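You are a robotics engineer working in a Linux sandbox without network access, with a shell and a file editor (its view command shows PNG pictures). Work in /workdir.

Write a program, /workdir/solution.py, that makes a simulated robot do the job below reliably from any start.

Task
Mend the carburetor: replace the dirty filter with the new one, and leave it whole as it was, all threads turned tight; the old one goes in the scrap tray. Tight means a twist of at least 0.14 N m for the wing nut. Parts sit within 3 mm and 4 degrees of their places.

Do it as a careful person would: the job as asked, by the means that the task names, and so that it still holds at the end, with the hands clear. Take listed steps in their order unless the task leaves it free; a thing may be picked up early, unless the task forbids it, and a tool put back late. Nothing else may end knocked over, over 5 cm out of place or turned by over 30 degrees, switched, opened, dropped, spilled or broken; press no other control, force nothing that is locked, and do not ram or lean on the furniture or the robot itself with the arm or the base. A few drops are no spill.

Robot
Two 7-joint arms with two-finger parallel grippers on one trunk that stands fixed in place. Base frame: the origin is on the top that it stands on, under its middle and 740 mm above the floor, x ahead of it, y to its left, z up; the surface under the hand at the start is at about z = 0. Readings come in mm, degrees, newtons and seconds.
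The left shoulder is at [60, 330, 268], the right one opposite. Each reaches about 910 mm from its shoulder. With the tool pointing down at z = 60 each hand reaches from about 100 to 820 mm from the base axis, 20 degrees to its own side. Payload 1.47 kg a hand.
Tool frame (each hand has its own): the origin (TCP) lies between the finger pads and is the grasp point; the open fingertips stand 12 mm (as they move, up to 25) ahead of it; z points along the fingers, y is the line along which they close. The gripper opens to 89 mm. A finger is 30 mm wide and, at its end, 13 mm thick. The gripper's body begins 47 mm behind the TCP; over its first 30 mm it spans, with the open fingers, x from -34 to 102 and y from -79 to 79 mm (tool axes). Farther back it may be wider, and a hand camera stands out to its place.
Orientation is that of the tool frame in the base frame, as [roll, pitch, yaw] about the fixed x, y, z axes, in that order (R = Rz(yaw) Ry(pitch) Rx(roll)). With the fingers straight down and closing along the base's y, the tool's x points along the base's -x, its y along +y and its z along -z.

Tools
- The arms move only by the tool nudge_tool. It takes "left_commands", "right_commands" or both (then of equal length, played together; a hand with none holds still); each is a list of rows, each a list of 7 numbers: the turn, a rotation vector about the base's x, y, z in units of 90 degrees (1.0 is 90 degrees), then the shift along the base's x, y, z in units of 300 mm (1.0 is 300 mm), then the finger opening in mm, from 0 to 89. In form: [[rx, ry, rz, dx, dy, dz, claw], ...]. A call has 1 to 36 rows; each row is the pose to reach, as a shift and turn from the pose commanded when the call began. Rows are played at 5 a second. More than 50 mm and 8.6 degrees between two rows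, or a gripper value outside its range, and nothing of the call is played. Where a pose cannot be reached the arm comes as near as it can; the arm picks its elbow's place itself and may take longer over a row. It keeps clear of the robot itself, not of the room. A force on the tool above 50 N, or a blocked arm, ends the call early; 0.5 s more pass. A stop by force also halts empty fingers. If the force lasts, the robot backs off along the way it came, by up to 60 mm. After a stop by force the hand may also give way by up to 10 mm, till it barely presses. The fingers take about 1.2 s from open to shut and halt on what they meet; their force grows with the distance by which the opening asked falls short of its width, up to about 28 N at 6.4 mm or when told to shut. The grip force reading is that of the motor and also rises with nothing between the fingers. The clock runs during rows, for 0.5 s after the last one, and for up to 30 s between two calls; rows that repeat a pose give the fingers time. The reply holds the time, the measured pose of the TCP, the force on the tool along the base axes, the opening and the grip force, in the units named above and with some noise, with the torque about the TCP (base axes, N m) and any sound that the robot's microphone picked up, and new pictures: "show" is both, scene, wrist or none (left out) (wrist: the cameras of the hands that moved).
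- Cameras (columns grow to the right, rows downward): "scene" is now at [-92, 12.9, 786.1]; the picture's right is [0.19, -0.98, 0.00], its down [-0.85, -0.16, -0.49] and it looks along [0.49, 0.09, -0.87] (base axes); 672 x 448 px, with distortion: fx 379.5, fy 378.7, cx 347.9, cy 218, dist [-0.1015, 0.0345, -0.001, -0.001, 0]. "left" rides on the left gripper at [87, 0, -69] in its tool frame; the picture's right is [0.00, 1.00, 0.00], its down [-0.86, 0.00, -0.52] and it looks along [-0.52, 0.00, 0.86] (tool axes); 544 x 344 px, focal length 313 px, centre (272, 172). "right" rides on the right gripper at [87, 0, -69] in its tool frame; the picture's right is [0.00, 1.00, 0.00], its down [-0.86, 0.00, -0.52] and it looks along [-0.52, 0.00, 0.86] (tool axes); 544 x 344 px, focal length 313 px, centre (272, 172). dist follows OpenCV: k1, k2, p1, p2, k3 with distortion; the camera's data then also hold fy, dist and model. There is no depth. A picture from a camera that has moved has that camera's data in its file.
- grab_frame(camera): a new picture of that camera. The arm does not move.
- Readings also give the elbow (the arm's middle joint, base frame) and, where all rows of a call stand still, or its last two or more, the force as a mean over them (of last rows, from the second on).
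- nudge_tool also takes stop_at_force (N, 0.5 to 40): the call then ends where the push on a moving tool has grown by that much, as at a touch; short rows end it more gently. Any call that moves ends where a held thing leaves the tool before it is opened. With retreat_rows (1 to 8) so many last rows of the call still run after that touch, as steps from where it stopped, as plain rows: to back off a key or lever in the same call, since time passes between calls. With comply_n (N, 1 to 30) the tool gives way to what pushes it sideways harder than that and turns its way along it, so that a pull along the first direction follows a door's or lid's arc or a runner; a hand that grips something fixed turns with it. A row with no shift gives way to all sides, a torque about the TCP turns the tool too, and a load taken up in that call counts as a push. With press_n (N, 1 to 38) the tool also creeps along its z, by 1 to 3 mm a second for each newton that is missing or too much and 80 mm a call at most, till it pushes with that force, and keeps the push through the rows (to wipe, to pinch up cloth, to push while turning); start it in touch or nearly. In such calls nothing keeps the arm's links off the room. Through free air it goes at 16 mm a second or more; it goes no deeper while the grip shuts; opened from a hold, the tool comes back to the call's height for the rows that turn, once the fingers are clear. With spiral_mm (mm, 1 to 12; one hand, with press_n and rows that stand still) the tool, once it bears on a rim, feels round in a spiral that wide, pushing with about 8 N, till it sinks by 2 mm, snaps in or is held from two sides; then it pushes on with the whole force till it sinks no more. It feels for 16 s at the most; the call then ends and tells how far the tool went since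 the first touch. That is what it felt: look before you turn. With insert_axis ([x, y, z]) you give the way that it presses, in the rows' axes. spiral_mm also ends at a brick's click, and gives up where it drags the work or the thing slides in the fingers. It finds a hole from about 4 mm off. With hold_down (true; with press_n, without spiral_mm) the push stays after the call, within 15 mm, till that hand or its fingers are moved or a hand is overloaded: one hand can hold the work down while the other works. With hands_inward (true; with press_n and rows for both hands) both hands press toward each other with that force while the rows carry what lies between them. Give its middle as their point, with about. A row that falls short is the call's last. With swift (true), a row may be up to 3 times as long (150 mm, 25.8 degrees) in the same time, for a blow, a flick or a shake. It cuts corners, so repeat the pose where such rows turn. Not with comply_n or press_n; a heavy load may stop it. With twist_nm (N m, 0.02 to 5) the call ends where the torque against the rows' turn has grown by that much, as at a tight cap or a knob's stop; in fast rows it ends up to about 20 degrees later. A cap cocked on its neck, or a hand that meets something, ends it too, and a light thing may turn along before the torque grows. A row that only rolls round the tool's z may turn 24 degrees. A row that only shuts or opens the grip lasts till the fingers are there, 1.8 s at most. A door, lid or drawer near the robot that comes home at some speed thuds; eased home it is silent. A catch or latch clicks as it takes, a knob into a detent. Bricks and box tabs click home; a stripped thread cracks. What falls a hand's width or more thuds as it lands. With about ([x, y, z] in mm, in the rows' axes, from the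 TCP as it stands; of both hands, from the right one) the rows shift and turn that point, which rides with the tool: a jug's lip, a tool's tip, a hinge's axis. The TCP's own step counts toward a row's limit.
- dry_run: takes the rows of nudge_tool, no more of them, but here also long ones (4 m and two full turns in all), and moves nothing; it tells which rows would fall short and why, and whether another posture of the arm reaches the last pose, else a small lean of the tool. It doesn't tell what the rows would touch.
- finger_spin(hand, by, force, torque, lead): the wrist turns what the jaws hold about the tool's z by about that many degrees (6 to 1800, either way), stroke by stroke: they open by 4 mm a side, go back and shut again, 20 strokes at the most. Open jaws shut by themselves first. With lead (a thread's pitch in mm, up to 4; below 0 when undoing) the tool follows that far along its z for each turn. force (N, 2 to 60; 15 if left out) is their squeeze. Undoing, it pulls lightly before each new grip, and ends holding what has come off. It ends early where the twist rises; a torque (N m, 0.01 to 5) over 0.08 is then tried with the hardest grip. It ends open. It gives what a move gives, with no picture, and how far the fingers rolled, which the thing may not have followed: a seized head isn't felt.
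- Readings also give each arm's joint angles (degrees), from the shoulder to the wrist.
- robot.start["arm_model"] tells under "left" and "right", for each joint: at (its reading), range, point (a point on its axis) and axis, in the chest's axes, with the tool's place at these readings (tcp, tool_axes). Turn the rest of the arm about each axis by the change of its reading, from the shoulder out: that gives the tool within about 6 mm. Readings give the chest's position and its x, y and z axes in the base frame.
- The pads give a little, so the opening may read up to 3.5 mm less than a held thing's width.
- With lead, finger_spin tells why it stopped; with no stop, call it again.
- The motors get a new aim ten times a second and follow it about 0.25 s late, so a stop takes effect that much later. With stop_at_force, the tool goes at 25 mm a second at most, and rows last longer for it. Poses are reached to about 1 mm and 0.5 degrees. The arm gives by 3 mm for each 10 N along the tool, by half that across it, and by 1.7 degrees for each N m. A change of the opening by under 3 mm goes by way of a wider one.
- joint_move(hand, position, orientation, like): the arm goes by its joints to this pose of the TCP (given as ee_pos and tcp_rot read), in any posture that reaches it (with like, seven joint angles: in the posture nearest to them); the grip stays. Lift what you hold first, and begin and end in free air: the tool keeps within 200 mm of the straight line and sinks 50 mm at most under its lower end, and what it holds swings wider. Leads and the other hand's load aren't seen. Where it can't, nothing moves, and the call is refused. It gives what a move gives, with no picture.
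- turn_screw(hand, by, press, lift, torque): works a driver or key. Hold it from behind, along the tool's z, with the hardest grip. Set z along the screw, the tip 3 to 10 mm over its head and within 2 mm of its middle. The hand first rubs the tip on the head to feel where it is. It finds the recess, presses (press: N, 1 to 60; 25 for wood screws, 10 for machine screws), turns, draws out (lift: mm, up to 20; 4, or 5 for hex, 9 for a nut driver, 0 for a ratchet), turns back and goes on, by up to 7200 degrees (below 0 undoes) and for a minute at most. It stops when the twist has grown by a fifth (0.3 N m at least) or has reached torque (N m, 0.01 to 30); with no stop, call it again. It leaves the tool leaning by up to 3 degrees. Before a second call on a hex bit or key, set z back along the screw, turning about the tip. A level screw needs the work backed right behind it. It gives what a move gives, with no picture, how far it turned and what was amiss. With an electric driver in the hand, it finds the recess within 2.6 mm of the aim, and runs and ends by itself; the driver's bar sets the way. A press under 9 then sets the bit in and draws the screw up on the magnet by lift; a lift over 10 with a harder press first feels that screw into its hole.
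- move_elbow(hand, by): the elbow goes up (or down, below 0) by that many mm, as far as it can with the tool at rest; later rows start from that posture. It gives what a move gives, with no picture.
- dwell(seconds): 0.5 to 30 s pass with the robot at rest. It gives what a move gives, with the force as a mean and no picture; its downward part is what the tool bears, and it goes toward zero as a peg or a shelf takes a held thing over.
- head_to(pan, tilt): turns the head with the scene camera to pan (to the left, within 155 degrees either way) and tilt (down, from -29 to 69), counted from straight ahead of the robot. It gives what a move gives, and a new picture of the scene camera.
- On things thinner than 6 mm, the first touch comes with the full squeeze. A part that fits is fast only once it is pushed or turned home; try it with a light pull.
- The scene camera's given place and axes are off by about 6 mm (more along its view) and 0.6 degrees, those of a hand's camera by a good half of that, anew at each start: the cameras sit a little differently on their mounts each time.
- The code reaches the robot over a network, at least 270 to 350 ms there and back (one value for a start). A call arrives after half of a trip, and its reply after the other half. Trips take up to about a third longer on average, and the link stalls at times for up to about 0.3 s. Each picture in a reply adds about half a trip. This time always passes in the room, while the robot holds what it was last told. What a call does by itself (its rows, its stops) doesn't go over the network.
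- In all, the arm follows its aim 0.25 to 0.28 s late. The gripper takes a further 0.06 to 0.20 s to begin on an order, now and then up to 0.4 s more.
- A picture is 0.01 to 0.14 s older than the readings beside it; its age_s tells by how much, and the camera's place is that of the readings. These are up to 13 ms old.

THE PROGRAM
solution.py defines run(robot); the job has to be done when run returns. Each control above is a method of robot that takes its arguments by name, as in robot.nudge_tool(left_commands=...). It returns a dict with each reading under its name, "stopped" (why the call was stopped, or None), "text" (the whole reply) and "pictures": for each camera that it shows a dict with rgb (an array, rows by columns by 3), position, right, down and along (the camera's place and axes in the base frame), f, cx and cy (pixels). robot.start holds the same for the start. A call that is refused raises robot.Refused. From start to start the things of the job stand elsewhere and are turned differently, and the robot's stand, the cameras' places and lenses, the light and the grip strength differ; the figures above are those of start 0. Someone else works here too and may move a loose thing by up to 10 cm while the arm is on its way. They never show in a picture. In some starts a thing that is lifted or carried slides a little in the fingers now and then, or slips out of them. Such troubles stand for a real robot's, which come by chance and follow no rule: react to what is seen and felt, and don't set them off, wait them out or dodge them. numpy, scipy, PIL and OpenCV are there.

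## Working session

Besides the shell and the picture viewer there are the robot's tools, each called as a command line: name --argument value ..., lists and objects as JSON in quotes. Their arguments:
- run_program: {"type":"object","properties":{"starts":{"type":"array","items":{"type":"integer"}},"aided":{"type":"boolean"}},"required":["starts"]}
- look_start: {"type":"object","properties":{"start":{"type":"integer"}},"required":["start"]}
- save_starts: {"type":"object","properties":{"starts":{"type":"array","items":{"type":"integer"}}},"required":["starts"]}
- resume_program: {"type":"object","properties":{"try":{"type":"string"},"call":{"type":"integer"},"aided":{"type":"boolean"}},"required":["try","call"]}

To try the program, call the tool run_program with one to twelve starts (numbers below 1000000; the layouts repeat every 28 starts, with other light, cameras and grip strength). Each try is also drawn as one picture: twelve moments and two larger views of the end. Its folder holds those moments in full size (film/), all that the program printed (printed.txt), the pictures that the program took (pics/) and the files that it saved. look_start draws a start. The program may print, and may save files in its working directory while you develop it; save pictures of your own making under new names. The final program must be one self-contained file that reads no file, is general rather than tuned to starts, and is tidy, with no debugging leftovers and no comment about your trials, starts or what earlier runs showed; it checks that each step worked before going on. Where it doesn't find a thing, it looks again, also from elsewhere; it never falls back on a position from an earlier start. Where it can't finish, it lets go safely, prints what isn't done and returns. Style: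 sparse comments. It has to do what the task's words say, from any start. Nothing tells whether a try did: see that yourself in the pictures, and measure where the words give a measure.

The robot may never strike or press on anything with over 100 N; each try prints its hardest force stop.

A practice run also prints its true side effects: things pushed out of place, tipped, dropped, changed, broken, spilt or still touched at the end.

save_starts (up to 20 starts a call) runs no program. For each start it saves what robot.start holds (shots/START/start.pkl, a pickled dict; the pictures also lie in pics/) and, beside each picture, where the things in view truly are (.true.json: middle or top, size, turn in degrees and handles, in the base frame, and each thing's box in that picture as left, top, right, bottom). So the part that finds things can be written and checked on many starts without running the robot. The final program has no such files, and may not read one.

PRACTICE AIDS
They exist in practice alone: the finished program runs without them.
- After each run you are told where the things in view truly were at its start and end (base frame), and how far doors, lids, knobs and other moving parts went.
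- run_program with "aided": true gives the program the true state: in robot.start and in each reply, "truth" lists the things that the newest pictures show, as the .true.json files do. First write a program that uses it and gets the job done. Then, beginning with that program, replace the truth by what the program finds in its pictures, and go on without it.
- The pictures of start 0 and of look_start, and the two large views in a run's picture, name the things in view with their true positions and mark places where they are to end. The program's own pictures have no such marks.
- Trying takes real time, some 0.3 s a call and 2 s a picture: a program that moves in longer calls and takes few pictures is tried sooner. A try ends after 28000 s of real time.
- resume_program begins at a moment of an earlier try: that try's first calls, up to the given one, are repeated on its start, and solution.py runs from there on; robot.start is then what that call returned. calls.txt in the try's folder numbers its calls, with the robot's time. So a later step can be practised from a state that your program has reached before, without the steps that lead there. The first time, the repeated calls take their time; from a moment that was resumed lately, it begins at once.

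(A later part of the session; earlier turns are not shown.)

```bash
cd /workdir && sed -n 420,800p dev/core.py
```

```text
        if norm((to - self.aim) * FLAT) <= 25 and turn <= 20:
            return [((to, yaw, lean), False)] * int(norm(to - self.aim) > 2 or turn > 0.5)
        up = [((self.aim * FLAT + TRAVEL * UP, self.yaw, self.lean), False)] * int(self.aim[2] < TRAVEL - 15)
        down = [((to, yaw, lean), False)] * int(to[2] < TRAVEL - 2)
        return up + [((to * FLAT + max(TRAVEL, to[2]) * UP, yaw, lean), True)] + down

    def strain(self, to, axes):
        """Rehearse the way to a pose: the joints must keep off their ends, the elbow off the wall behind the robot."""
        joints, start, back, room = self.joints, (self.aim, self.yaw, self.lean), math.inf, math.inf
        for end, arc in self.legs(to, axes):
            for pos, yaw, lean in self.path(start, end, arc=arc) + [end] * 2:
                joints, elbow, gap = self.arm.follow(joints, pos, attitude(yaw, lean))
                if end[0][2] <= start[0][2] or arc:
                    back = min(back, elbow[0] - ELBOW_LIMIT)
                    room = min(room, np.min((joints[:, None] - self.arm.range) * [1, -1]), joints[3] - 25, 175 - joints[3])
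            if gap > 1 or back < 0 or room < 3:
                return math.inf
            start = end
        return 0.1 * max(0, 60 - back) ** 2 + max(0, 20 - room) ** 2

    def send(self, rows, **options):
        self.parked = False
        rows = [[float(x) for x in (*turn / 90, *shift / 300, self.claw)] for turn, shift in rows]
        stopped = self.read(self.robot.nudge_tool(**{self.side + '_commands': rows}, **options))
        if self.held and self.width < self.claw + 3:
            self.adopt(self.yaw)
            raise Slipped(f'the {self.held.name} slipped out')
        return stopped

    def open(self, claw):
        self.claw, self.held = min(claw, 89), None
        self.send([(NONE, NONE)] * 2)

    def pinch(self, width):
        """Squeeze fully, but so that the fingers cannot snap onto the stud if the part slips out."""
        self.open(width - 10)
        return self.width - width

    def move(self, to, yaw=None, lean=None, step=35.0, swing=8.0, pivot=NONE, arc=False, **options):
        """Bring the tool's point pivot to a place. Tells why it stopped, if it did."""
        start = self.aim + attitude(self.yaw, self.lean) @ pivot, self.yaw, self.lean
        end = to, self.yaw if yaw is None else yaw, self.lean if lean is None else lean
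        path = self.path(start, end, step, swing, pivot, arc)
        for chunk in (path[i:i + 35] for i in range(0, len(path), 35)):
            before, turn = self.aim, attitude(self.yaw, self.lean)
            rows = [(rotvec(attitude(y, t) @ turn.T), p - before) for p, y, t in chunk]
            stopped = self.send(rows + rows[-1:], **options)
            self.aim, yaw, lean = chunk[-1]
            if stopped and 'as much as was asked' in stopped and 'stop_at_force' in options:
                way = (self.aim - before) / norm(self.aim - before)
                self.aim = before + way * ((self.pos - before) @ way)
            elif stopped or 'press_n' in options or norm(self.pos - self.aim) > 12:
                self.adopt((self.yaw + yaw) / 2)
                stopped = stopped or ('press_n' not in options and 'fell short')
            else:
                self.aim = self.aim + 0.2 * (self.pos - self.aim)
                self.yaw, self.lean = yaw, lean
            if stopped:
                return stopped
        return None

    def go(self, *args, **options):
        stopped = self.move(*args, **options)
        if stopped:
            raise Slipped(stopped)

    def touch(self, to, force, step=5.0, **options):
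        return bool(self.move(to, step=step, stop_at_force=force, **options))

    def rise(self, height=TRAVEL):
        if self.aim[2] < height - 15:
            self.go(self.aim * FLAT + height * UP)

    def travel(self, to, axes):
        for pose, arc in self.legs(to, axes):
            self.go(*pose, arc=arc)

    def park(self):
        if self.parked:
            return
        self.rise(320)
        pos, yaw = self.shoulder * FLAT + 410 * unit(-35 * self.sign) + 380 * UP, -105.0 * self.sign
        angles = Rotation.from_matrix(attitude(yaw, NONE)).as_euler('xyz', degrees=True)
        self.read(self.robot.joint_move(hand=self.side, position=pos.tolist(), orientation=angles.tolist(),
                                        like=[25, -20, -48, 105, -15, 90, -96]))
        self.adopt(yaw)
        if norm(self.pos - pos) < 5:
            self.aim, self.yaw, self.lean, self.parked = pos, yaw, NONE, True

    def look(self, hidden=()):
        tip, y = fingertip(self.width), self.width / 2
        outline = (-1, 1.5), (9, 1.5), (16, -18), (30, -40), (-1, -45)
        fingers = [np.array([(x, s * (y + dy), tip + dz) for x in (-16, 16) for dy, dz in outline]) @ self.axes.T
                   + self.pos for s in (-1, 1)]
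        picture = self.robot.grab_frame(camera=self.side)['pictures'][self.side]
        return View(picture, self.mount, [*fingers, *hidden])


# ---------------------------------------------------------------- the job

PLAN_STEP = 5
PLAN = grid(300 * LEVEL[0], 150 * PLAN_STEP, PLAN_STEP).reshape(301, 301, 3)


class Job:
    def __init__(self, robot):
        self.robot = robot
        self.hands = self.right, self.left = Hand(robot, 'right'), Hand(robot, 'left')
        self.hand = self.right
        self.lid, self.nut, self.tray = make_lid(), make_nut(), make_tray()
        self.old = make_filter('dirty filter', 'any', 'grey', [(59.3, 0), (80, 0), (80, 49.4), (59.3, 49.4)], 1)
        self.new = make_filter('new filter', 'red', 'orange',
                               [(59.3, 43.8), (79.5, 43.8), (79.5, 49.6), (59.3, 49.6)], 0)
        self.stud, self.bench, self.taken = None, np.zeros(PLAN.shape[:2], np.uint8), []
        self.head_mount = np.zeros(6)

    def use(self, hand):
        """One hand works at a time; the other waits far out."""
        if hand is not self.hand:
            self.hand.park()
            self.hand = hand
        return hand

    # ---- room to move

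    def bulk(self, points, ignore):
        """For everything on the bench: how far the points are beside it, and how far above it."""
        posts = [(NONE, 55, 900), (self.right.shoulder, 70, 330), (self.left.shoulder, 70, 330),
                 (self.stud, 87, PAN + 6), (self.stud, 5, STUD_TOP)]
        for centre, radius, top in posts:
            yield norm((points - centre) * FLAT) - radius, points[:, 2] - top
        for part in (self.lid, self.nut, self.tray, self.old, self.new):
            if part is not ignore and part.pos is not None:
                local = (points - part.pos) @ part.turn
                r = np.abs(local[:, :2]).max(1) if part is self.tray else norm(local[:, :2])
                for inner, outer, top in part.rings:
                    yield np.maximum(inner - r, r - outer), local[:, 2] - top if part.tilt < 90 else -local[:, 2]

    def clearance(self, points, ignore):
        gaps = [np.maximum(beside, 4 * above) for beside, above in self.bulk(points, ignore)]
        return np.min(gaps + [4 * points[:, 2]], 0)

    def ground(self, points, ignore):
        tops = [np.where(beside < 0, -above, 0) for beside, above in self.bulk(points * FLAT, ignore)]
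        return np.max(tops, 0).clip(0)

    def choose(self, options, ignore):
        """The least awkward of the options (cost, hand, place, tool axes, opening, ...), or None if none will do."""
        ranked = []
        for option in options:
            cost, hand, pos, axes, opening = option[:5]
            gaps = self.clearance(pos + 2 * UP + gripper_points(opening) @ axes.T, ignore)
            crowded = any(norm((pos - other.shoulder) * FLAT) < 235 for other in self.hands if other is not hand)
            if gaps.min() > 3 and not crowded and axes[2, 2] < -0.4:
                effort = 0.2 * abs(yaw_and_lean(axes, hand.mid_yaw(pos))[0] - hand.yaw) + 80 * (hand is not self.hand)
                ranked.append((cost + effort + 40 * (ramp(gaps, 30, 0) ** 2).sum(), option))
        least, best = math.inf, None
        for cost, option in sorted(ranked, key=lambda entry: entry[0]):
            if cost >= least:
                break
            cost += option[1].strain(*option[2:4])
            if cost < least:
                least, best = cost, option
        return best

    def free_spot(self, part):
        """A place on the bare bench, on the right arm's side of the carburetor. The lid has the first choice."""
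        def inside(mask):
            return PLAN_STEP * cv2.distanceTransform(mask.astype(np.uint8), cv2.DIST_L2, 5)

        covered = 1 - self.bare(self.scene()).astype(np.float32)
        edge = inside(cv2.fillConvexPoly(np.zeros_like(self.bench), cv2.convexHull(cv2.findNonZero(self.bench)), 1))
        free = (self.clearance(PLAN.reshape(-1, 3) + UP, part) > 0).reshape(edge.shape)
        for centre in [ring.pos for ring in (self.old, self.new) if ring is not part] + self.taken:
            free &= norm((PLAN - centre) * FLAT) > 60
        away = norm(PLAN - self.stud)
        reach = [norm((PLAN - hand.shoulder) * FLAT) for hand in (self.right, self.hand)]
        amiss = np.max([195 - away, 260 - np.min(reach, 0), np.max(reach, 0) - 600,
                        200 - PLAN[..., 0], PLAN[..., 1] - self.stud[1] + 90, 0 * away], 0)
        liked = np.minimum(reach[0], 350) - 0.15 * abs(away - 230) + 0.5 * np.minimum(edge, 140) - 20 * amiss
        for thing in [self.lid] * (part is self.nut and not self.is_aside(self.lid)) + [part]:
            room = np.minimum(inside(free), edge + 20) - thing.radius
            unseen = cv2.blur(covered, (round(2 * thing.radius / PLAN_STEP),) * 2)
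            merit = liked + np.minimum(room, 60) + 20 * np.minimum(room - 22, 0) - 300 * unseen
            spot = PLAN.reshape(-1, 3)[merit.argmax()]
            free &= norm(PLAN - spot) > thing.radius
        return spot

    # ---- finding things

    def scene(self):
        return View(self.robot.grab_frame(camera='scene')['pictures']['scene'], self.head_mount)

    def bare(self, view):
        """Where on the plan the bench's top shows."""
        green = cv2.medianBlur(view.sample(view.tone('green'), PLAN), 3) > 0.5
        _, patches = cv2.connectedComponents(green.astype(np.uint8))
        self.bench |= green & (patches == np.bincount(patches[green], minlength=1).argmax())
        return green

    def overviews(self):
        """Pictures of the bench from the head, turned another way each time."""
        self.left.park()
        self.right.park()
        yield self.scene()
        for pan in (-35, 35, 0):
            yield View(self.robot.head_to(pan=pan, tilt=62)['pictures']['scene'], self.head_mount)

    def level_fits(self, views, part, around, reach, heights, tries=3):
        centres = np.vstack([grid(around * FLAT + z * UP, reach, 10) for z in heights])
        if part is self.tray:
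            return locate(views, part, np.repeat(centres, 3, 0), rz(RNG.uniform(0, 90, 3 * len(centres))),
                          freedom(8 * LEVEL[:2], [8 * UP]), tries)
        return locate(views, part, centres, rz(heading(part.turn[:, 0])), freedom(8 * LEVEL[:2]), tries)

    def tilted_fits(self, views, part, around, reach, count=60000):
        tilt = RNG.uniform(0, 1, count) ** 1.5 * 90
        turns = turned(tilt[:, None] * unit(RNG.uniform(0, 360, count))) @ rz(heading(part.turn[:, 0]))
        middle = around * FLAT + RNG.uniform(-reach, reach, (count, 3)) * FLAT
        base = np.where(norm(middle - self.stud) < 130, RNG.uniform(0, STUD_TOP, count), RNG.uniform(0, 15, count))
        middle[:, 2] = base + part.radius * np.sin(np.radians(tilt)) + part.height / 2 * turns[:, 2, 2]
        centres = middle - part.height / 2 * turns[:, :, 2]
        return locate(views, part, centres, turns, freedom(8 * LEVEL, 8 * LEVEL[:2]), 6)

    def nut_fits(self, views, around, reach, count=20000):
        """The nut is tried, standing and lying, wherever the picture is busy."""
        view = views[0]
        points = grid(around * FLAT, reach, 4)
        points = np.vstack([points, points + np.outer(self.ground(points, self.nut), UP)])
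        blur = round(6 * view.focal[0] / norm(around - view.eye), 1)
        busy = cv2.GaussianBlur(norm(view.field('any', 0.7)), (0, 0), blur) - norm(view.field('any', blur))
        chance = view.sample(busy, (points + 8 * UP).reshape(-1, round(math.sqrt(len(points) / 2)), 3)).ravel()
        on_sight = points + (view.eye - points) * ((LID_SEAT - points[:, 2:]) / (view.eye[2] - points[:, 2:]))
        hidden = (points[:, 2] < PAN) & (norm((on_sight - self.stud) * FLAT) < 78)
        chance = chance.clip(0).astype(float) ** 3 * ((points[:, 2] < 200) & ~hidden) + 1e-12
        middle = points[RNG.choice(len(points), count, p=chance / chance.sum())] + RNG.normal(0, 2, (count, 3)) * FLAT
        tilt, roll, lift = np.array([(0, 0, 0), (0, 0, 0), (120, 0, 11.3), (90, 16, 7.3), (90, -16, 7.3)])[
            RNG.integers(0, 5, count)].T
        turns = rz(RNG.uniform(0, 360, count)) @ turned(np.outer(tilt, LEVEL[0])) @ rz(roll)
        centres = middle + np.outer(lift, UP) - 8 * turns[:, :, 2] * FLAT
        return locate(views, self.nut, centres, turns, freedom(3 * LEVEL[:2], [10 * UP]), 8)

    def search(self, views, part, around, reach):
        if part is self.nut:
            return self.nut_fits(views, around, reach)
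        heights = {self.tray: [0], self.lid: [0, LID_SEAT]}.get(part, [0, PAN])
        fits = self.level_fits(views, part, around, reach, heights)
        if part is not self.tray and not fits[0].good(0.8):
            fits += self.tilted_fits(views, part, around, reach)
        return sorted(fits, key=lambda fit: -fit.score)

    def guesses(self, part):
        if part.pos is not None:
            yield part.pos * FLAT + self.ground(part.pos[None], part) * UP
        for view in self.overviews():
            yield from (fit.pos for fit in self.search([view], part, self.stud, 450)[:2] if fit.good(0.45))
        yield from sorted(grid(self.stud, 340, 170), key=lambda p: norm(p - self.stud))

    def hover(self, target, hands, avoid):
        """Take a picture of this place from above, at a yaw unlike those to avoid."""
        options = []
        for hand, yaw in itertools.product(self.hands, range(0, 360, 15)):
            axes = attitude(yaw, NONE)
            pos = target * FLAT + (0.45 * (TRAVEL - CAMERA[2] - target[2]) - CAMERA[0]) * axes[:, 0] + TRAVEL * UP
            sight = np.linspace(target + 60 * UP, pos + axes @ CAMERA, 20)
            cost = 10 * (self.clearance(sight, None) < 15).sum() + 500 * (hand not in hands)
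            options.append((cost + sum(3 * max(0, 80 - abs(near(yaw - a, 0))) for a in avoid), hand, pos, axes, 80))
        best = self.choose(options, None)
        if best is None:
            return None
        _, hand, pos, axes, opening = best
        self.use(hand).claw = opening
        hand.travel(pos, axes)
        return hand.look()

    def find(self, part, hands):
        for guess in self.guesses(part):
            part.pos, yaws, views = None, [], []
            for _ in range(3):
                view = self.hover(guess, hands, yaws)
                if view is None:
                    break
                views.insert(0, view)
                fit = self.search(views, part, guess, 150)[0]
                if not fit.good(0.45, 0.25):
                    break
                if norm((fit.pos - guess) * FLAT) > 60:
                    guess, views = fit.pos, []
                elif self.settle(views, part, fit):
                    return
                else:
                    guess = fit.pos
                    yaws.append(self.hand.yaw)
        raise Stuck(f'the {part.name} is not to be found')

    def settle(self, views, part, fit):
        """Accept a fit: one view will do for a thing that stands level, a tilted one takes two."""
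        if part is self.nut:
            resting = part.lowest(fit.pos, fit.turn) < 1
            free = freedom(LEVEL[:2], [3 * UP, 6 * fit.turn[:, 2]]) if resting else freedom(2 * LEVEL, 3 * LEVEL)
            fit = locate(views, part, fit.pos, fit.turn, free)[0]
        elif part is not self.tray:
            loose = locate(views, part, fit.pos, fit.turn, freedom(2 * LEVEL, 2 * fit.turn.T[:2]))[0]
            standing = fit.turn[2, 2] > 0.9999 and fit.pos[2] < 5 and fit.good(0.7)
            if not (standing and loose.turn[2, 2] > 0.999 and loose.pos[2] < 2.5):
                fit = loose
        if not fit.good() or (len(views) < 2 and not (fit.turn[2, 2] > 0.9994 and fit.good(0.66))):
            return False
        part.pos, part.turn = fit.pos, fit.turn
        return True

    def track(self, part, slack=0, hidden=()):
        """Follow a part that may have been pushed along the bench. Tells how far it is from where it was."""
        free = freedom(3 * LEVEL[:2], [5 * UP] if part in (self.nut, self.tray) else [])
        fit = locate([self.hand.look(hidden)], part, grid(part.pos, 40, 3), part.turn, free, 2)[0]
        if not fit.good(seen=0.15):
            raise Slipped(f'the {part.name} is no longer there')
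        moved = norm(fit.pos - part.pos)
        if moved > slack:
            part.pos, part.turn = fit.pos, fit.turn
        return moved

    def check_hold(self):
        """Measure how the part sits between the pads."""
        hand = self.hand
        part, (x, y, z) = hand.held, hand.axes.T
        view, shifts = hand.look(), grid(NONE, 20, 1.5, x, z)
        free = freedom([1.5 * x, y, 1.5 * z], [6 * y, 6 * z] if part is self.nut else [2 * y])
        for swings in ([0], range(-30, 31, 6)):
            spin = turned(np.outer(np.repeat(swings, len(shifts)), y))
            seeds = hand.pos + spin @ (part.pos - hand.pos) + np.tile(shifts, (len(swings), 1))
            fit = locate([view], part, seeds, spin @ part.turn, free, 3)[0]
            if fit.good(0.6, 0.15):
                break
        if not fit.good(0.5, 0.15):
            raise Slipped(f'the {part.name} sits badly in the hand')
        part.pos, part.turn = fit.pos, fit.turn
        hand.hold(part)

    def calibrate(self, hand, part, poses, known):
        """Find how the hand's camera sits on its mount from views of a part on the stud, and the stud if unknown."""
        views, seen = [], []
        for yaw, height in poses:
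            hand.travel(self.stud - 10 * unit(yaw) + height * UP, attitude(yaw, NONE))
            view = hand.look()
            fit = locate([view], part, grid(part.pos, 40, 4), LEVEL, freedom(4 * LEVEL), 2)[0]
            if not fit.good():
                return None
            if not known:
                self.stud = fit.pos * FLAT
                part.pos = self.stud + part.pos[2] * UP
            views.append(view)
            seen.append(view.axes @ (fit.pos - view.eye))

        def errors(x):
            stud = part.pos + np.r_[x[6:], 0]
            rows = [x / [4, 4, 4, 0.3, 0.3, 0.3, *[0.1 if known else 10] * 2]]
            for view, spot in zip(views, seen):
                view.remount(x[:6])
                rows.append((view.axes @ (stud - view.eye) - spot) / [0.25, 0.25, 0.5])
            return np.concatenate(rows)

        x = least_squares(errors, np.zeros(8), loss='soft_l1').x
        if np.abs(errors(x)).max() > 8:
            return None
        hand.mount = x[:6]
        if not known:
            self.stud = self.stud + np.r_[x[6:], 0]
        return views

    def survey(self):
        hand = self.right
        for view in self.overviews():
            rough = self.level_fits([view], self.lid, np.array([300, 0, 0]), 500, [LID_SEAT])[0]
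            if not rough.good() or hand.strain(rough.pos + 100 * UP, attitude(hand.mid_yaw(rough.pos), NONE)) > 100:
                continue
            self.lid.pos, self.stud = rough.pos, rough.pos * FLAT
            mid = hand.mid_yaw(self.stud)
            poses = [(mid + 125, 310), (mid + 35, 245), (mid - 55, 300), (mid - 145, 245)]
            views = self.calibrate(hand, self.lid, poses, False)
            if views and self.nut_on_stud(views, NUT_SEAT):
```

```bash
cd /workdir && sed -n 800,1160p dev/core.py
```

```text
            if views and self.nut_on_stud(views, NUT_SEAT):
                break
            hand.park()
        else:
            raise Stuck('the carburetor and its wing nut are not to be found')
        self.lid.pos, self.old.pos = self.stud + LID_SEAT * UP, self.stud + PAN * UP
        self.head_mount[:3] = view.axes @ (self.lid.pos - rough.pos)
        view.remount(self.head_mount)
        self.bare(view)
        for part in (self.new, self.tray):
            fit = self.level_fits([view], part, self.stud, 450, [0])[0]
            if fit.good():
                part.pos, part.turn = fit.pos, fit.turn
        if self.new.pos is None:
            self.find(self.new, [hand])

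    # ---- picking and placing

    def best_grip(self, part, hands, grips):
        return self.choose([(g.cost + 800 * (hand not in hands), hand, part.pos + part.turn @ g.point,
                             part.turn @ g.axes, g.opening, g) for hand in self.hands for g in grips], part)

    def pick(self, part, hands, grips):
        for _ in range(4):
            best = self.best_grip(part, hands, grips)
            if best is None:
                raise Stuck(f'the {part.name} is out of reach')
            _, hand, pos, axes, _, grip = best
            self.use(hand).claw = grip.opening
            hand.travel(pos - 55 * axes[:, 2], axes)
            if self.track(part) < 4:
                break
        else:
            raise Slipped(f'the {part.name} does not keep still')
        pos, axes = part.pos + part.turn @ grip.point, part.turn @ grip.axes
        hand.travel(pos - 40 * axes[:, 2], axes)
        if hand.touch(pos, 6) and norm(hand.pos - pos) > 3:
            raise Slipped(f'the fingers met something above the {part.name}')
        if hand.pinch(grip.width) < -4:
            raise Slipped(f'missed the {part.name}')
        part.pos = part.pos + hand.axes[:, 1] * ((hand.pos - pos) @ hand.axes[:, 1])
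        hand.hold(part)
        hand.go(hand.aim - 15 * hand.axes[:, 2], step=5)

    def over(self, goal, yaw):
        """The hand's pose that stands the held part level at the goal."""
        axes = attitude(yaw, NONE)
        tilt = lean_of((axes @ self.hand.twist)[:, 2])
        if norm(tilt) > 2.5:
            axes = turned(-tilt) @ axes
        return goal - axes @ self.hand.offset, axes

    def carry(self, goal, above, rolls=range(-165, 166, 3), look=True):
        """Bring the held part to a height above the goal. Tells the yaw it is held at."""
        hand, part = self.hand, self.hand.held
        options = []
        for yaw in hand.mid_yaw(goal) + np.array(rolls):
            pos, axes = self.over(goal, yaw)
            as_it_was = abs(heading((axes @ hand.twist)[:, 0])) if part is self.lid else 0
            options.append((as_it_was, hand, pos, axes, hand.width + 20, yaw))
        best = options[0] if len(options) == 1 else self.choose(options, part)
        if best is None:
            self.taken.append(goal)
            raise Slipped(f'no room to set the {part.name} down')
        yaw = best[-1]
        pos, axes = self.over(goal, yaw)
        hand.travel(pos * FLAT + TRAVEL * UP, axes)
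        if look:
            self.check_hold()
        if above is not None:
            hand.travel(*self.over(goal + above * UP, yaw))
        return yaw

    def lower(self, goal, yaw, force=4):
        """Set the held part down by feel. Tells how far above the goal it touched."""
        hand = self.hand
        pos, axes = self.over(goal, yaw)
        hand.travel(pos * FLAT + hand.aim[2] * UP, axes)
        if not (hand.aim[2] > pos[2] + 10 and hand.touch(pos + 7 * UP, force + 1)):
            if not hand.touch(pos - 10 * UP, force, 1.5):
                raise Slipped(f'the {hand.held.name} touched nothing')
        return hand.pos[2] - pos[2]

    def release(self):
        hand = self.hand
        hand.open(max(hand.width + 22, 48 if hand.held is self.nut else 0))
        hand.go(hand.aim - 45 * hand.axes[:, 2], step=20)

    def set_aside(self, look=True, **options):
        spot = self.free_spot(self.hand.held)
        if self.lower(spot, self.carry(spot, 55, look=look, **options)) > 12 and look:
            self.taken.append(spot)
            raise Slipped('the spot is taken')
        self.release()

    def seat(self, height, above):
        goal = self.stud + height * UP
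        yaw = self.carry(goal, above)
        self.check_hold()
        self.lower(goal, yaw, 5)
        self.release()

    def scrap(self):
        rim = [np.vstack([circle(r, z)[[i - 1, i]] for r in (56, 84) for z in (-2, 52)]) for i in range(24)]
        for _ in range(3):
            goal = self.tray.pos + TRAY_FLOOR * UP
            yaw = self.carry(goal, None)
            if self.track(self.tray, 15, [self.old.pos + piece @ self.old.turn.T for piece in rim]) < 15:
                break
        self.hand.travel(*self.over(goal + 45 * UP, yaw))
        self.lower(goal, yaw)
        self.release()

    def recover(self):
        """After a mishap: put down what is still held, and lift the empty hand clear."""
        hand = self.hand
        for attempt in range(4):
            try:
                if hand.held and hand.width > hand.claw + 3:
                    hand.rise()
                    self.set_aside(look=attempt == 0)
                else:
                    hand.open(max(hand.width + 22, 48))
                hand.rise()
                return
            except Slipped:
                pass
        raise Stuck('the hand cannot get clear')

    def take(self, part, hands):
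        """Get the part into one of these hands, or else make that easier for the next attempt."""
        if part is self.nut and part.tilt > 45:
            self.turn_nut_up()
            return False
        self.pick(part, hands, part.grips)
        if self.hand not in hands:
            self.set_aside()
        return self.hand in hands

    def bring(self, part, hands, place, done):
        for _ in range(8):
            try:
                self.find(part, hands)
                if done(part):
                    return
                if self.take(part, hands):
                    place()
            except Slipped as mishap:
                print(f'Trying again: {mishap}.')
                self.recover()
        raise Stuck(f'the {part.name} will not go to its place')

    def is_aside(self, part):
        return part.pos[2] < 12 and part.tilt < 5 and norm(part.pos - self.stud) > 110 + part.radius

    def is_scrapped(self, part):
        return np.abs((part.pos - self.tray.pos) @ self.tray.turn)[:2].max() < 40 and part.pos[2] < 10 and part.tilt < 5

    def is_seated(self, part, height):
        return norm(part.pos * FLAT - self.stud) < 2.3 and abs(part.pos[2] - height) < 1.8 and part.tilt < 2

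    # ---- the wing nut

    def nut_on_stud(self, views, height):
        yaws, heights = (a.ravel() for a in np.meshgrid(np.arange(0, 180, 3), height + np.arange(-3, 4)))
        fit = locate(views, self.nut, self.stud + np.outer(heights, UP), rz(yaws),
                     freedom([0.5 * LEVEL[0], 0.5 * LEVEL[1], UP], [4 * UP]), 3)[0]
        if fit.good(0.45):
            self.nut.pos, self.nut.turn = fit.pos, fit.turn
        return fit.good(0.45)

    def turn_nut_up(self):
        """Take the lying nut by its wing tips and tip it until it falls onto its base, or at least onto its hub."""
        nut = self.nut
        along, tilt = unit(heading(nut.turn[:, 2])), nut.tilt
        point = nut.pos * FLAT + 22 * along + (nut.lowest(nut.pos, nut.turn) + fingertip(37) - 0.5) * UP
        self.pick(nut, [self.right], [
            Grip((point + shift * along - nut.pos) @ nut.turn, nut.turn.T @ attitude(heading(along) + yaw, NONE),
                 36, 56, cost) for yaw, shift, cost in ((180, 0, 0), (0, -8, 400))])
        hand = self.hand
        camera_on_top = hand.axes[:, 0] @ along > 0
        angle = 62 if camera_on_top and tilt < 105 else max(tilt - 90, 0)
        # Stand-in pose: setting it down level leans the hand by that angle.
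        nut.pos = nut.pos * FLAT + nut.lowest(nut.pos, nut.turn) * UP
        nut.turn = turned(angle * np.cross(UP, along))
        hand.hold(nut)
        self.set_aside(look=False, rolls=np.r_[-125:-69:5, 70:126:5])

    def grip_nut(self, way):
        """Take the nut by its hub, square to the wings, with room to turn it this way. Tells how much room."""
        hand, nut = self.right, self.nut
        mid = hand.mid_yaw(self.stud)
        yaw = near(heading(nut.turn[:, 0]), mid - 72 * way, 180)
        pos = self.stud + (nut.pos[2] + NUT_GRIP) * UP
        if norm(hand.aim - pos) > 8:
            hand.claw = NUT_OPENING
            hand.travel(pos + 25 * UP, attitude(yaw, NONE))
            if hand.touch(pos, 6):
                raise Slipped('the fingers met the wing nut')
        else:
            hand.open(NUT_OPENING)
            hand.go(pos, yaw, NONE, swing=22)
        if abs(hand.pinch(14.5)) > 3:
            raise Slipped('missed the wing nut')
        return 162 - way * (yaw - mid)

    def turn_nut(self, by, slack=0, **options):
        hand, nut = self.right, self.nut
        yaw, z = hand.yaw, nut.pos[2]
        stopped = hand.move(self.stud + (z + NUT_GRIP + by * PITCH / 360) * UP, yaw + by, **options)
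        done = near(hand.yaw, yaw + by / 2) - yaw - slack
        nut.pos, nut.turn = self.stud + (z + done * PITCH / 360) * UP, rz(yaw + done)
        return stopped

    def nut_holds(self):
        hand = self.right
        start = hand.aim
        if not all(hand.touch(start + 8 * UP, 3.5, 1) for _ in range(3)):       # coming free also gives a jolt
            return False
        hand.go(start)
        return True

    def undo_nut(self):
        hand, nut = self.right, self.nut
        for stroke in range(30):
            slack = 17 if stroke == 0 else 0        # a tight hub slips until the wings meet the pads
            if self.turn_nut(min(self.grip_nut(1), 180 + slack), slack, swing=20):
                raise Slipped('the wing nut did not turn')
            if nut.pos[2] > STUD_TOP - 3 and not self.nut_holds():
                nut.pos = hand.pos - NUT_GRIP * UP
                hand.hold(nut)
                return
        raise Slipped('the wing nut did not come off')

    def start_thread(self):
        hand, nut = self.right, self.nut
        top = self.stud + (STUD_TOP - 0.5) * UP
        for _ in range(3):
            yaw = self.carry(top, 8, [120])
            self.check_hold()
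            for _ in range(3):
                # The picture gives the line of sight to the nut, the touch its place on that line.
                high = self.lower(top, yaw, 3)
                sight = hand.offset - 9 * UP - CAMERA
                hand.offset = hand.offset + sight * high / sight[2]
                if abs(high) < 2:
                    break
                hand.go(hand.aim + 4 * UP)
            else:
                raise Slipped('the wing nut does not find the stud')
            axis = hand.aim + attitude(hand.yaw, hand.lean) @ hand.offset
            hand.move(axis, hand.yaw - 270, rz(-270) @ hand.lean, pivot=hand.offset, press_n=3)
            if self.nut_holds():
                hand.open(NUT_OPENING)
                return
        raise Slipped('the thread does not catch')

    def tighten(self):
        for _ in range(30):
            near_seat = self.nut.pos[2] < NUT_SEAT + 1.3
            if not self.turn_nut(-min(self.grip_nut(-1), 180), swing=6 if near_seat else 15, twist_nm=0.15):
                continue
            if self.right.yaw - self.right.mid_yaw(self.stud) < -115:
                self.grip_nut(-1)
            if 'torque' in (self.turn_nut(-50, swing=1.5, twist_nm=0.3) or ''):
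                return True
        return False

    def see_nut(self, height):
        """Let go of the nut and measure it on the stud."""
        hand = self.right
        hand.open(70)
        hand.go(self.stud + (height + 50) * UP, lean=NONE)
        return self.nut_on_stud([hand.look()], height)

    def take_nut_off(self):
        hand, nut = self.right, self.nut
        for _ in range(4):
            try:
                self.undo_nut()
                self.set_aside()
                break
            except Slipped as mishap:
                print(f'Trying again: {mishap}.')
                threaded = hand.held is None
                self.recover()
                if not (threaded and self.see_nut(nut.pos[2])):
                    break
        self.bring(nut, self.hands, self.set_aside, self.is_aside)

    def put_nut_on(self):
        nut = self.nut
        for _ in range(8):
            try:
                self.find(nut, [self.right])
                if nut.pos[2] < NUT_SEAT - 5 or norm(nut.pos * FLAT - self.stud) > 3:
                    if not self.take(nut, [self.right]):
                        continue
                    self.start_thread()
                    if not self.see_nut(STUD_TOP - 2):
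                        raise Slipped('the wing nut is not on the stud')
                tight = self.tighten()
                if tight and self.see_nut(NUT_SEAT) and nut.pos[2] < NUT_SEAT + 1.5:
                    return
                self.take_nut_off()
            except Slipped as mishap:
                print(f'Trying again: {mishap}.')
                self.recover()
        raise Stuck('the wing nut will not tighten on its seat')

    # ---- the steps

    def take_lid_off(self):
        self.bring(self.lid, [self.right], self.set_aside, self.is_aside)

    def scrap_old_filter(self):
        hand = self.use(self.left)
        mid = hand.mid_yaw(self.stud)
        self.calibrate(hand, self.old, [(mid + 90, 300), (mid, 245), (mid - 90, 300)], True)
        self.find(self.tray, [hand])
        self.bring(self.old, [hand], self.scrap, self.is_scrapped)

    def fit_new_filter(self):
        self.bring(self.new, [self.right], lambda: self.seat(PAN, 18), lambda part: self.is_seated(part, PAN))

    def put_lid_on(self):
        self.bring(self.lid, [self.right], lambda: self.seat(LID_SEAT, 45), lambda part: self.is_seated(part, LID_SEAT))

    def stand_clear(self):
        hand = self.hand
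        if hand.held or hand.width < 40:
            try:
                self.recover()
            except Stuck:
                hand.touch(hand.aim * FLAT, 4)
                self.release()
        hand.park()


def run(robot):
    job = Job(robot)
    steps = [('find the carburetor', job.survey), ('take the wing nut off', job.take_nut_off),
             ('take the lid off', job.take_lid_off), ('scrap the dirty filter', job.scrap_old_filter),
             ('fit the new filter', job.fit_new_filter), ('put the lid on', job.put_lid_on),
             ('tighten the wing nut', job.put_nut_on)]
    try:
        while steps:
            steps[0][1]()
            steps.pop(0)
    except (Stuck, Slipped, robot.Refused) as reason:
        print(f'Stopped: {reason}. Not done: {", ".join(name for name, _ in steps)}.')
    try:
        job.stand_clear()
    except (Stuck, Slipped, robot.Refused) as reason:
        print(f'The hands are not clear: {reason}.')
```

```bash
cd /workdir && cat dev/debug.py dev/build.sh dev/x_stand.py dev/cfg.py dev/ed.py; ls runs | tail -20
```

```text
# ======== practice overlay ========
import pickle, time, functools
np.set_printoptions(precision=1, suppress=True, linewidth=200)
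_LOG = open('log.txt', 'w'); _print = print
def print(*a):
    _print(*a, file=_LOG, flush=True)
    if str(a[0]).startswith(('Trying', 'Stopped', 'The hands')): _print(*a)
DBG = dict(n=0, truth={}, t=0, last=None)
NAMES = {'lid': 'air cleaner top', 'scrap tray': 'air scrap'}
def true_pose(part):
    t = DBG['truth'].get(NAMES.get(part.name, part.name))
    if not t: return ''
    if 'centre' not in t: return f"TRUE err {part.pos - np.array(t['top']) * FLAT}" if part.pos is not None else ''
    mid = part.pos + part.turn[:, 2] * part.height / 2 if part.pos is not None else NONE
    return f"TRUE {t['centre']} yaw {t['yaw']} tilt {t['tilt']} err {mid - t['centre']}"
class Spy:
    def __init__(s, robot): s._r = robot; s.start = robot.start; s.Refused = robot.Refused
    def __getattr__(s, name):
        fn = getattr(s._r, name)
        def call(**kw):
            r = fn(**kw)
            DBG['truth'] = {t['name']: t for t in r.get('truth') or []}
            if name in ('grab_frame', 'head_to'):
                cam = kw.get('camera', 'scene'); l = DBG['last'] or s.start
                d = dict(r['pictures'][cam], cam=cam, truth=r.get('truth'))
                if cam != 'scene':
                    h = getattr(DBG['job'], cam); d.update(p=h.pos, R=h.axes, width=h.width, mount=h.mount)
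                pickle.dump(d, open(f"{DBG['n']:03d}_{cam}.pkl", 'wb')); print('  pic', DBG['n'], cam); DBG['n'] += 1
            else:
                DBG['last'] = r
                side = kw.get('hand') or ('left' if 'left_commands' in kw else 'right')
                rows = kw.get(side + '_commands', [])
                opts = {k: v for k, v in kw.items() if not k.endswith('commands') and k not in ('hand', 'position', 'orientation', 'like')}
                j = np.round(r[side + '_joint angles']).astype(int)
                h = getattr(DBG['job'], side)
                ax = Rotation.from_euler('xyz', r[side + '_tcp_rot'], degrees=True).as_matrix(); yaw, lean = yaw_and_lean(ax, h.mid_yaw(np.array(r[side + '_ee_pos'])))
                print('  .', side[0], name[:5], len(rows), opts or '', r[side + '_ee_pos'], f'a{yaw:.0f} l{norm(lean):.0f} w', r[side + '_gripper_width'], 'F', np.array(r.get(side + '_mean force', r[side + '_force'])), 'Mz', r[side + '_moment'][2], 'j3', j[2], 'j7', j[6], 'el', round(r[side + '_elbow'][0]), 't', r['t'])
                if r[side + '_elbow'][0] < -90: print('  !! ELBOW', r[side + '_elbow'])
                std = ('t:', 'left_', 'right_', 'chest', 'head', 'right joints', 'left joints', 'pictures', 'stops so far', 'hardest press')
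                for l in r['text'].split('\n'):
                    if not l.startswith(std): print('     >>', l[:170])
            return r
        return call
def _wrap(name):
    fn = getattr(Job, name)
    def w(self, *a, **k):
        parts = [x for x in a if isinstance(x, Part)] or ([self.hand.held] if self.hand.held else []) or ([self.nut] if 'nut' in name else [])
        t0 = time.time()
        try: out = fn(self, *a, **k)
        except Exception as e:
            print(f'{name} RAISED {e!r}'); raise
        txt = ''
        if isinstance(out, list) and out and isinstance(out[0], Fit):
            txt = ' | '.join(f'{f.pos} t{norm(lean_of(f.turn[:, 2])):.0f} e{f.edges:.2f} c{f.colour:.2f} s{f.seen:.2f} sc{f.score:.2f}' for f in out[:3])
            print(' ', name, parts[0].name if parts else '', txt, f'{time.time() - t0:.1f}s'); return out
        if parts:
            p = parts[0]; f = DBG.get('fit')
            txt = f'{p.name} {p.pos} yaw {heading(p.turn[:, 0]):.0f} tilt {p.tilt:.1f} ' + (f'e{f.edges:.2f} c{f.colour:.2f} s{f.seen:.2f} ' if f else '') + true_pose(p)
        if name == 'check_hold': txt += f' off {self.hand.offset}'
        if name == 'calibrate': txt = f'{a[0].side} mount {np.round(a[0].mount, 2).tolist()} stud {np.round(self.stud, 2).tolist()}'
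        print(name, '' if out is None or isinstance(out, (list, View)) else (out if isinstance(out, (bool, np.bool_)) else np.round(out, 1)), txt)
        return out
    setattr(Job, name, w)
for _n in 'search find settle track check_hold calibrate nut_on_stud free_spot lower nut_holds tighten recover'.split(): _wrap(_n)
_travel = Hand.travel
def _travel2(self, to, axes):
    joints, start, n = self.joints, (self.aim, self.yaw, self.lean), 0
    for end, arc in self.legs(to, axes):
        for pos, yaw, lean in self.path(start, end, arc=arc) + [end] * 2: joints, elbow, gap = self.arm.follow(joints, pos, attitude(yaw, lean)); n += 1
        start = end
    st = self.strain(to, axes)
    _travel(self, to, axes)
    if n > 8: print(f'   pred {st:.0f} el {elbow[0]:.0f} vs {DBG["last"][self.side + "_elbow"][0]:.0f} dq', np.round(joints - self.joints).astype(int))
Hand.travel = _travel2
_locate = locate
def locate(*a, **k):
    out = _locate(*a, **k); DBG['fit'] = out[0]; return out
_init = Job.__init__
def _init2(self, robot): DBG['job'] = self; _init(self, robot)
Job.__init__ = _init2
_run = run
def run(robot): _run(Spy(robot))
#!/bin/bash
cd /workdir; cat dev/core.py dev/debug.py "$@" > solution.py; python -m py_compile solution.py

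def run(robot):
    r = Spy(robot); job = Job(r); nut = job.nut; h = job.right
    job.right.mount = np.array(MOUNT); job.stud = np.array(STUD)
    job.lid.pos = job.stud + LID_SEAT * UP; job.old.pos = np.array(OLD); job.new.pos = np.array(NEW); job.tray.pos = job.stud + [-20, 280, 0]
    job.nut.pos = np.array(NUT); job.bare(job.scene())
    rng = np.random.default_rng(SEED)
    try:
        for i in range(ROUNDS):
            job.bring(nut, job.hands, job.set_aside, job.is_aside)
            job.pick(nut, [h], nut.grips)
            spot = np.array([400., -280, rng.uniform(50, 80)])
            opts = [(rng.uniform(0, 100), h, spot, attitude(yaw, s * 60 * unit(yaw + rng.uniform(-25, 25))), 48) for yaw in h.mid_yaw(spot) + np.arange(-150, 151, 15) for s in (-1, 1)]
            h.travel(*job.choose(opts, nut)[2:4])
            h.open(48); h.rise()
            print('#### DROPPED', DBG['truth'].get('wing nut'))
        job.bring(nut, job.hands, job.set_aside, job.is_aside)
    except (Stuck, Slipped) as e: print('Stopped', e)

MOUNT = [1.16, 3.71, 2.1, 0.18, -0.16, -0.07]; STUD = [300.98, 30.25, 0.0]; OLD = [280., 310, 4]; NEW = [301., 30, 98]; NUT = [360., -270, 0]
SEED = 1; ROUNDS = 5
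class Ed:
    def __init__(s, path='/workdir/dev/core.py'): s.path = path; s.s = open(path).read()
    def rep(s, a, b, n=1):
        assert s.s.count(a) == n, (s.s.count(a), a)
        s.s = s.s.replace(a, b)
    def block(s, start, end, new):
        a = s.s.index(start); b = s.s.index(end, a)
        s.s = s.s[:a] + new + s.s[b:]
    def save(s): open(s.path, 'w').write(s.s)
020_start5
020_start6
020_start7
020_start8
020_start9
021_start38
021_start40
021_start41
021_start44
021_start45
021_start47
021_start48
021_start49
021_start50
021_start51
021_start53
021_start55
022_start45
023_start45
024_start45
```

```bash
cd /workdir && ls runs/024_start45 | head -60; grep -nE "^find|^Trying|^Stopped|DROPPED|RAISED|search" runs/024_start45/log.txt | cut -c1-330 | tail -40; cat dev/ov.py dev/pk.py
```

```text
000_scene.pkl
001_right.pkl
002_right.pkl
003_right.pkl
004_right.pkl
005_right.pkl
006_right.pkl
007_right.pkl
008_right.pkl
009_right.pkl
010_scene.pkl
011_scene.pkl
012_right.pkl
calls.txt
film
film.png
log.txt
pics
printed.txt
solution.py
5:  search wing nut [ 459.3 -279.2    0. ] t0 e0.69 c1.00 s1.00 sc0.18 | [ 459.3 -279.2    0. ] t0 e0.70 c1.00 s1.00 sc0.18 | [ 459.3 -279.2    0. ] t0 e0.70 c1.00 s1.00 sc0.18 0.8s
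8:  search wing nut [ 459.2 -278.3    0. ] t0 e0.74 c1.00 s1.00 sc0.17 | [ 459.2 -278.3    0. ] t0 e0.73 c1.00 s1.00 sc0.17 | [ 535.1 -436.3   11.3] t120 e0.34 c1.00 s1.00 sc0.10 0.6s
10:find  wing nut [ 459.2 -278.3    0. ] yaw -97 tilt 0.0 e0.73 c1.00 s1.00 TRUE [458.0, -279.0, 10.0] yaw -97.0 tilt 0 err [ 1.2  0.7 -0.5]
26:#### DROPPED {'name': 'wing nut', 'centre': [376.0, -281.0, 10.0], 'size': [38.0, 14.0, 19.0], 'yaw': -142.0, 'tilt': 0, 'foot_top_z': [0.0, 19.0]}
30:  search wing nut [ 377.1 -279.7   -0. ] t0 e0.71 c0.98 s1.00 sc0.18 | [ 377.1 -279.7    0. ] t0 e0.72 c0.97 s1.00 sc0.18 | [ 377.  -279.8    0. ] t0 e0.72 c0.97 s1.00 sc0.18 0.6s
32:find  wing nut [ 377.1 -279.7   -0. ] yaw -142 tilt 0.0 e0.71 c0.97 s1.00 TRUE [376.0, -281.0, 10.0] yaw -142.0 tilt 0 err [ 1.1  1.3 -0.5]
48:#### DROPPED {'name': 'wing nut', 'centre': [401.0, -256.0, 10.0], 'size': [38.0, 14.0, 19.0], 'yaw': -171.0, 'tilt': 0, 'foot_top_z': [0.0, 19.0]}
52:  search wing nut [ 403.7 -255.2    0. ] t0 e0.73 c1.00 s1.00 sc0.17 | [ 403.7 -255.3    0. ] t0 e0.73 c1.00 s1.00 sc0.17 | [ 535.  -379.5   11.3] t120 e0.20 c1.00 s1.00 sc0.09 0.7s
54:find  wing nut [ 403.7 -255.2    0. ] yaw -172 tilt 0.0 e0.73 c1.00 s1.00 TRUE [401.0, -256.0, 10.0] yaw -171.0 tilt 0 err [ 2.7  0.8 -0.5]
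70:#### DROPPED {'name': 'wing nut', 'centre': [431.0, -370.0, 11.0], 'size': [38.0, 14.0, 19.0], 'yaw': -170.0, 'tilt': 50, 'foot_top_z': [-9.0, 32.0]}
74:  search wing nut [ 443.6 -378.2    7.3] t90 e0.61 c0.66 s1.00 sc0.10 | [ 533.5 -383.3   11.3] t120 e0.23 c1.00 s1.00 sc0.09 | [ 531.9 -441.8   11.3] t120 e0.19 c1.00 s1.00 sc0.09 0.6s
77:  search wing nut [ 536.9 -394.5   11.3] t120 e0.33 c1.00 s1.00 sc0.09 | [ 537.7 -396.4    7.3] t90 e0.27 c1.00 s1.00 sc0.09 | [ 537.2 -397.     7.3] t90 e0.28 c1.00 s1.00 sc0.09 0.6s
82:  search wing nut [   2.1 -316.1    7.3] t90 e0.60 c1.00 s1.00 sc0.14 | [   1.9 -316.2    7.3] t90 e0.61 c1.00 s1.00 sc0.14 | [-126.   386.1   11.3] t120 e0.58 c1.00 s1.00 sc0.13 0.6s
84:  search wing nut [ 753.8 -300.5    7.3] t90 e0.64 c1.00 s1.00 sc0.14 | [-80.  -13.2  11.3] t120 e0.65 c1.00 s1.00 sc0.14 | [29.2  0.2 11.3] t120 e0.54 c1.00 s1.00 sc0.14 0.6s
88:  search wing nut [ 735.9 -458.8   11.3] t120 e0.36 c1.00 s1.00 sc0.09 | [ 885.5 -411.8    0. ] t0 e0.33 c1.00 s1.00 sc0.09 | [ 723.5 -456.1    7.3] t90 e0.32 c1.00 s1.00 sc0.09 0.5s
89:find RAISED Refused('row 1 steps farther than a row can; nothing moved')
"""helpers: load a dumped picture as core.View and draw a part on it"""
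import sys, pickle, numpy as np, cv2, math
sys.path.insert(0, '/workdir/dev')
import core
from core import *
np.set_printoptions(precision=1, suppress=True, linewidth=200)
NAMES = {'lid': 'air cleaner top', 'scrap tray': 'air scrap'}
def load(path, mount=None):
    d = pickle.load(open(path, 'rb'))
    hidden = []
    if d['cam'] != 'scene':
        tip, y = fingertip(d['width']), d['width'] / 2
        outline = (-1, 1.5), (9, 1.5), (16, -18), (30, -40), (-1, -45)
        hidden = [np.array([(x, s * (y + dy), tip + dz) for x in (-16, 16) for dy, dz in outline]) @ d['R'].T + d['p'] for s in (-1, 1)]
    v = View(d, d.get('mount', np.zeros(6)) if mount is None else mount, hidden)
    v.d = d
    v.truth = {t['name']: t for t in d.get('truth') or []}
    return v
def draw(v, part, poses, half=None, scale=5):
    c = np.array(v.pixels(poses[0][0] + poses[0][1][:, 2] * part.height / 2))
    half = half or int(part.radius * 1.5 * v.focal[0] / norm(poses[0][0] - v.eye))
    M = np.array([[scale, 0, scale * (half - c[0])], [0, scale, scale * (half - c[1])]], float)
    img = cv2.warpAffine(np.ascontiguousarray(v.picture['rgb'][..., ::-1]), M, (2 * half * scale,) * 2, flags=cv2.INTER_CUBIC)
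    for (pos, turn), col in zip(poses, [(0, 0, 255), (0, 255, 255), (255, 0, 0)]):
        e, w, _, _ = v.match(part, 0.7, pos[None], turn[None])
        x, y = v.pixels(pos + part.edges[:, :3] @ turn.T)
        for a, b, ww in zip(x, y, w[0]):
            if ww > 0.2: cv2.circle(img, (int(round((a - c[0] + half) * scale)), int(round((b - c[1] + half) * scale))), 1, col, -1)
    return img
def tile(imgs, cols, size=420, out='/workdir/dev/v.png'):
    imgs = [cv2.resize(i, (size, size * i.shape[0] // i.shape[1]), interpolation=cv2.INTER_AREA) for i in imgs]
    while len(imgs) % cols: imgs.append(0 * imgs[0])
    cv2.imwrite(out, np.vstack([np.hstack(imgs[i:i + cols]) for i in range(0, len(imgs), cols)]))
import sys,pickle,cv2,numpy as np
# usage: pk.py out cols scale pkls...
out=sys.argv[1]; cols=int(sys.argv[2]); sc=float(sys.argv[3]); ims=[]
for f in sys.argv[4:]:
    p=pickle.load(open(f,'rb')); im=np.ascontiguousarray(p['rgb'][:,:,::-1])
    im=cv2.resize(im,None,fx=sc,fy=sc,interpolation=cv2.INTER_CUBIC if sc>1 else cv2.INTER_AREA)
    cv2.putText(im,f[-28:]+' '+str(np.round(p.get('p',[0]))),(5,15),0,0.45,(0,255,255),1); ims.append(im)
H=max(i.shape[0] for i in ims);W=max(i.shape[1] for i in ims)
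ims=[cv2.copyMakeBorder(i,0,H-i.shape[0],0,W-i.shape[1],0) for i in ims]
while len(ims)%cols: ims.append(np.zeros_like(ims[0]))
cv2.imwrite(out,np.vstack([np.hstack(ims[r:r+cols]) for r in range(0,len(ims),cols)]))
```

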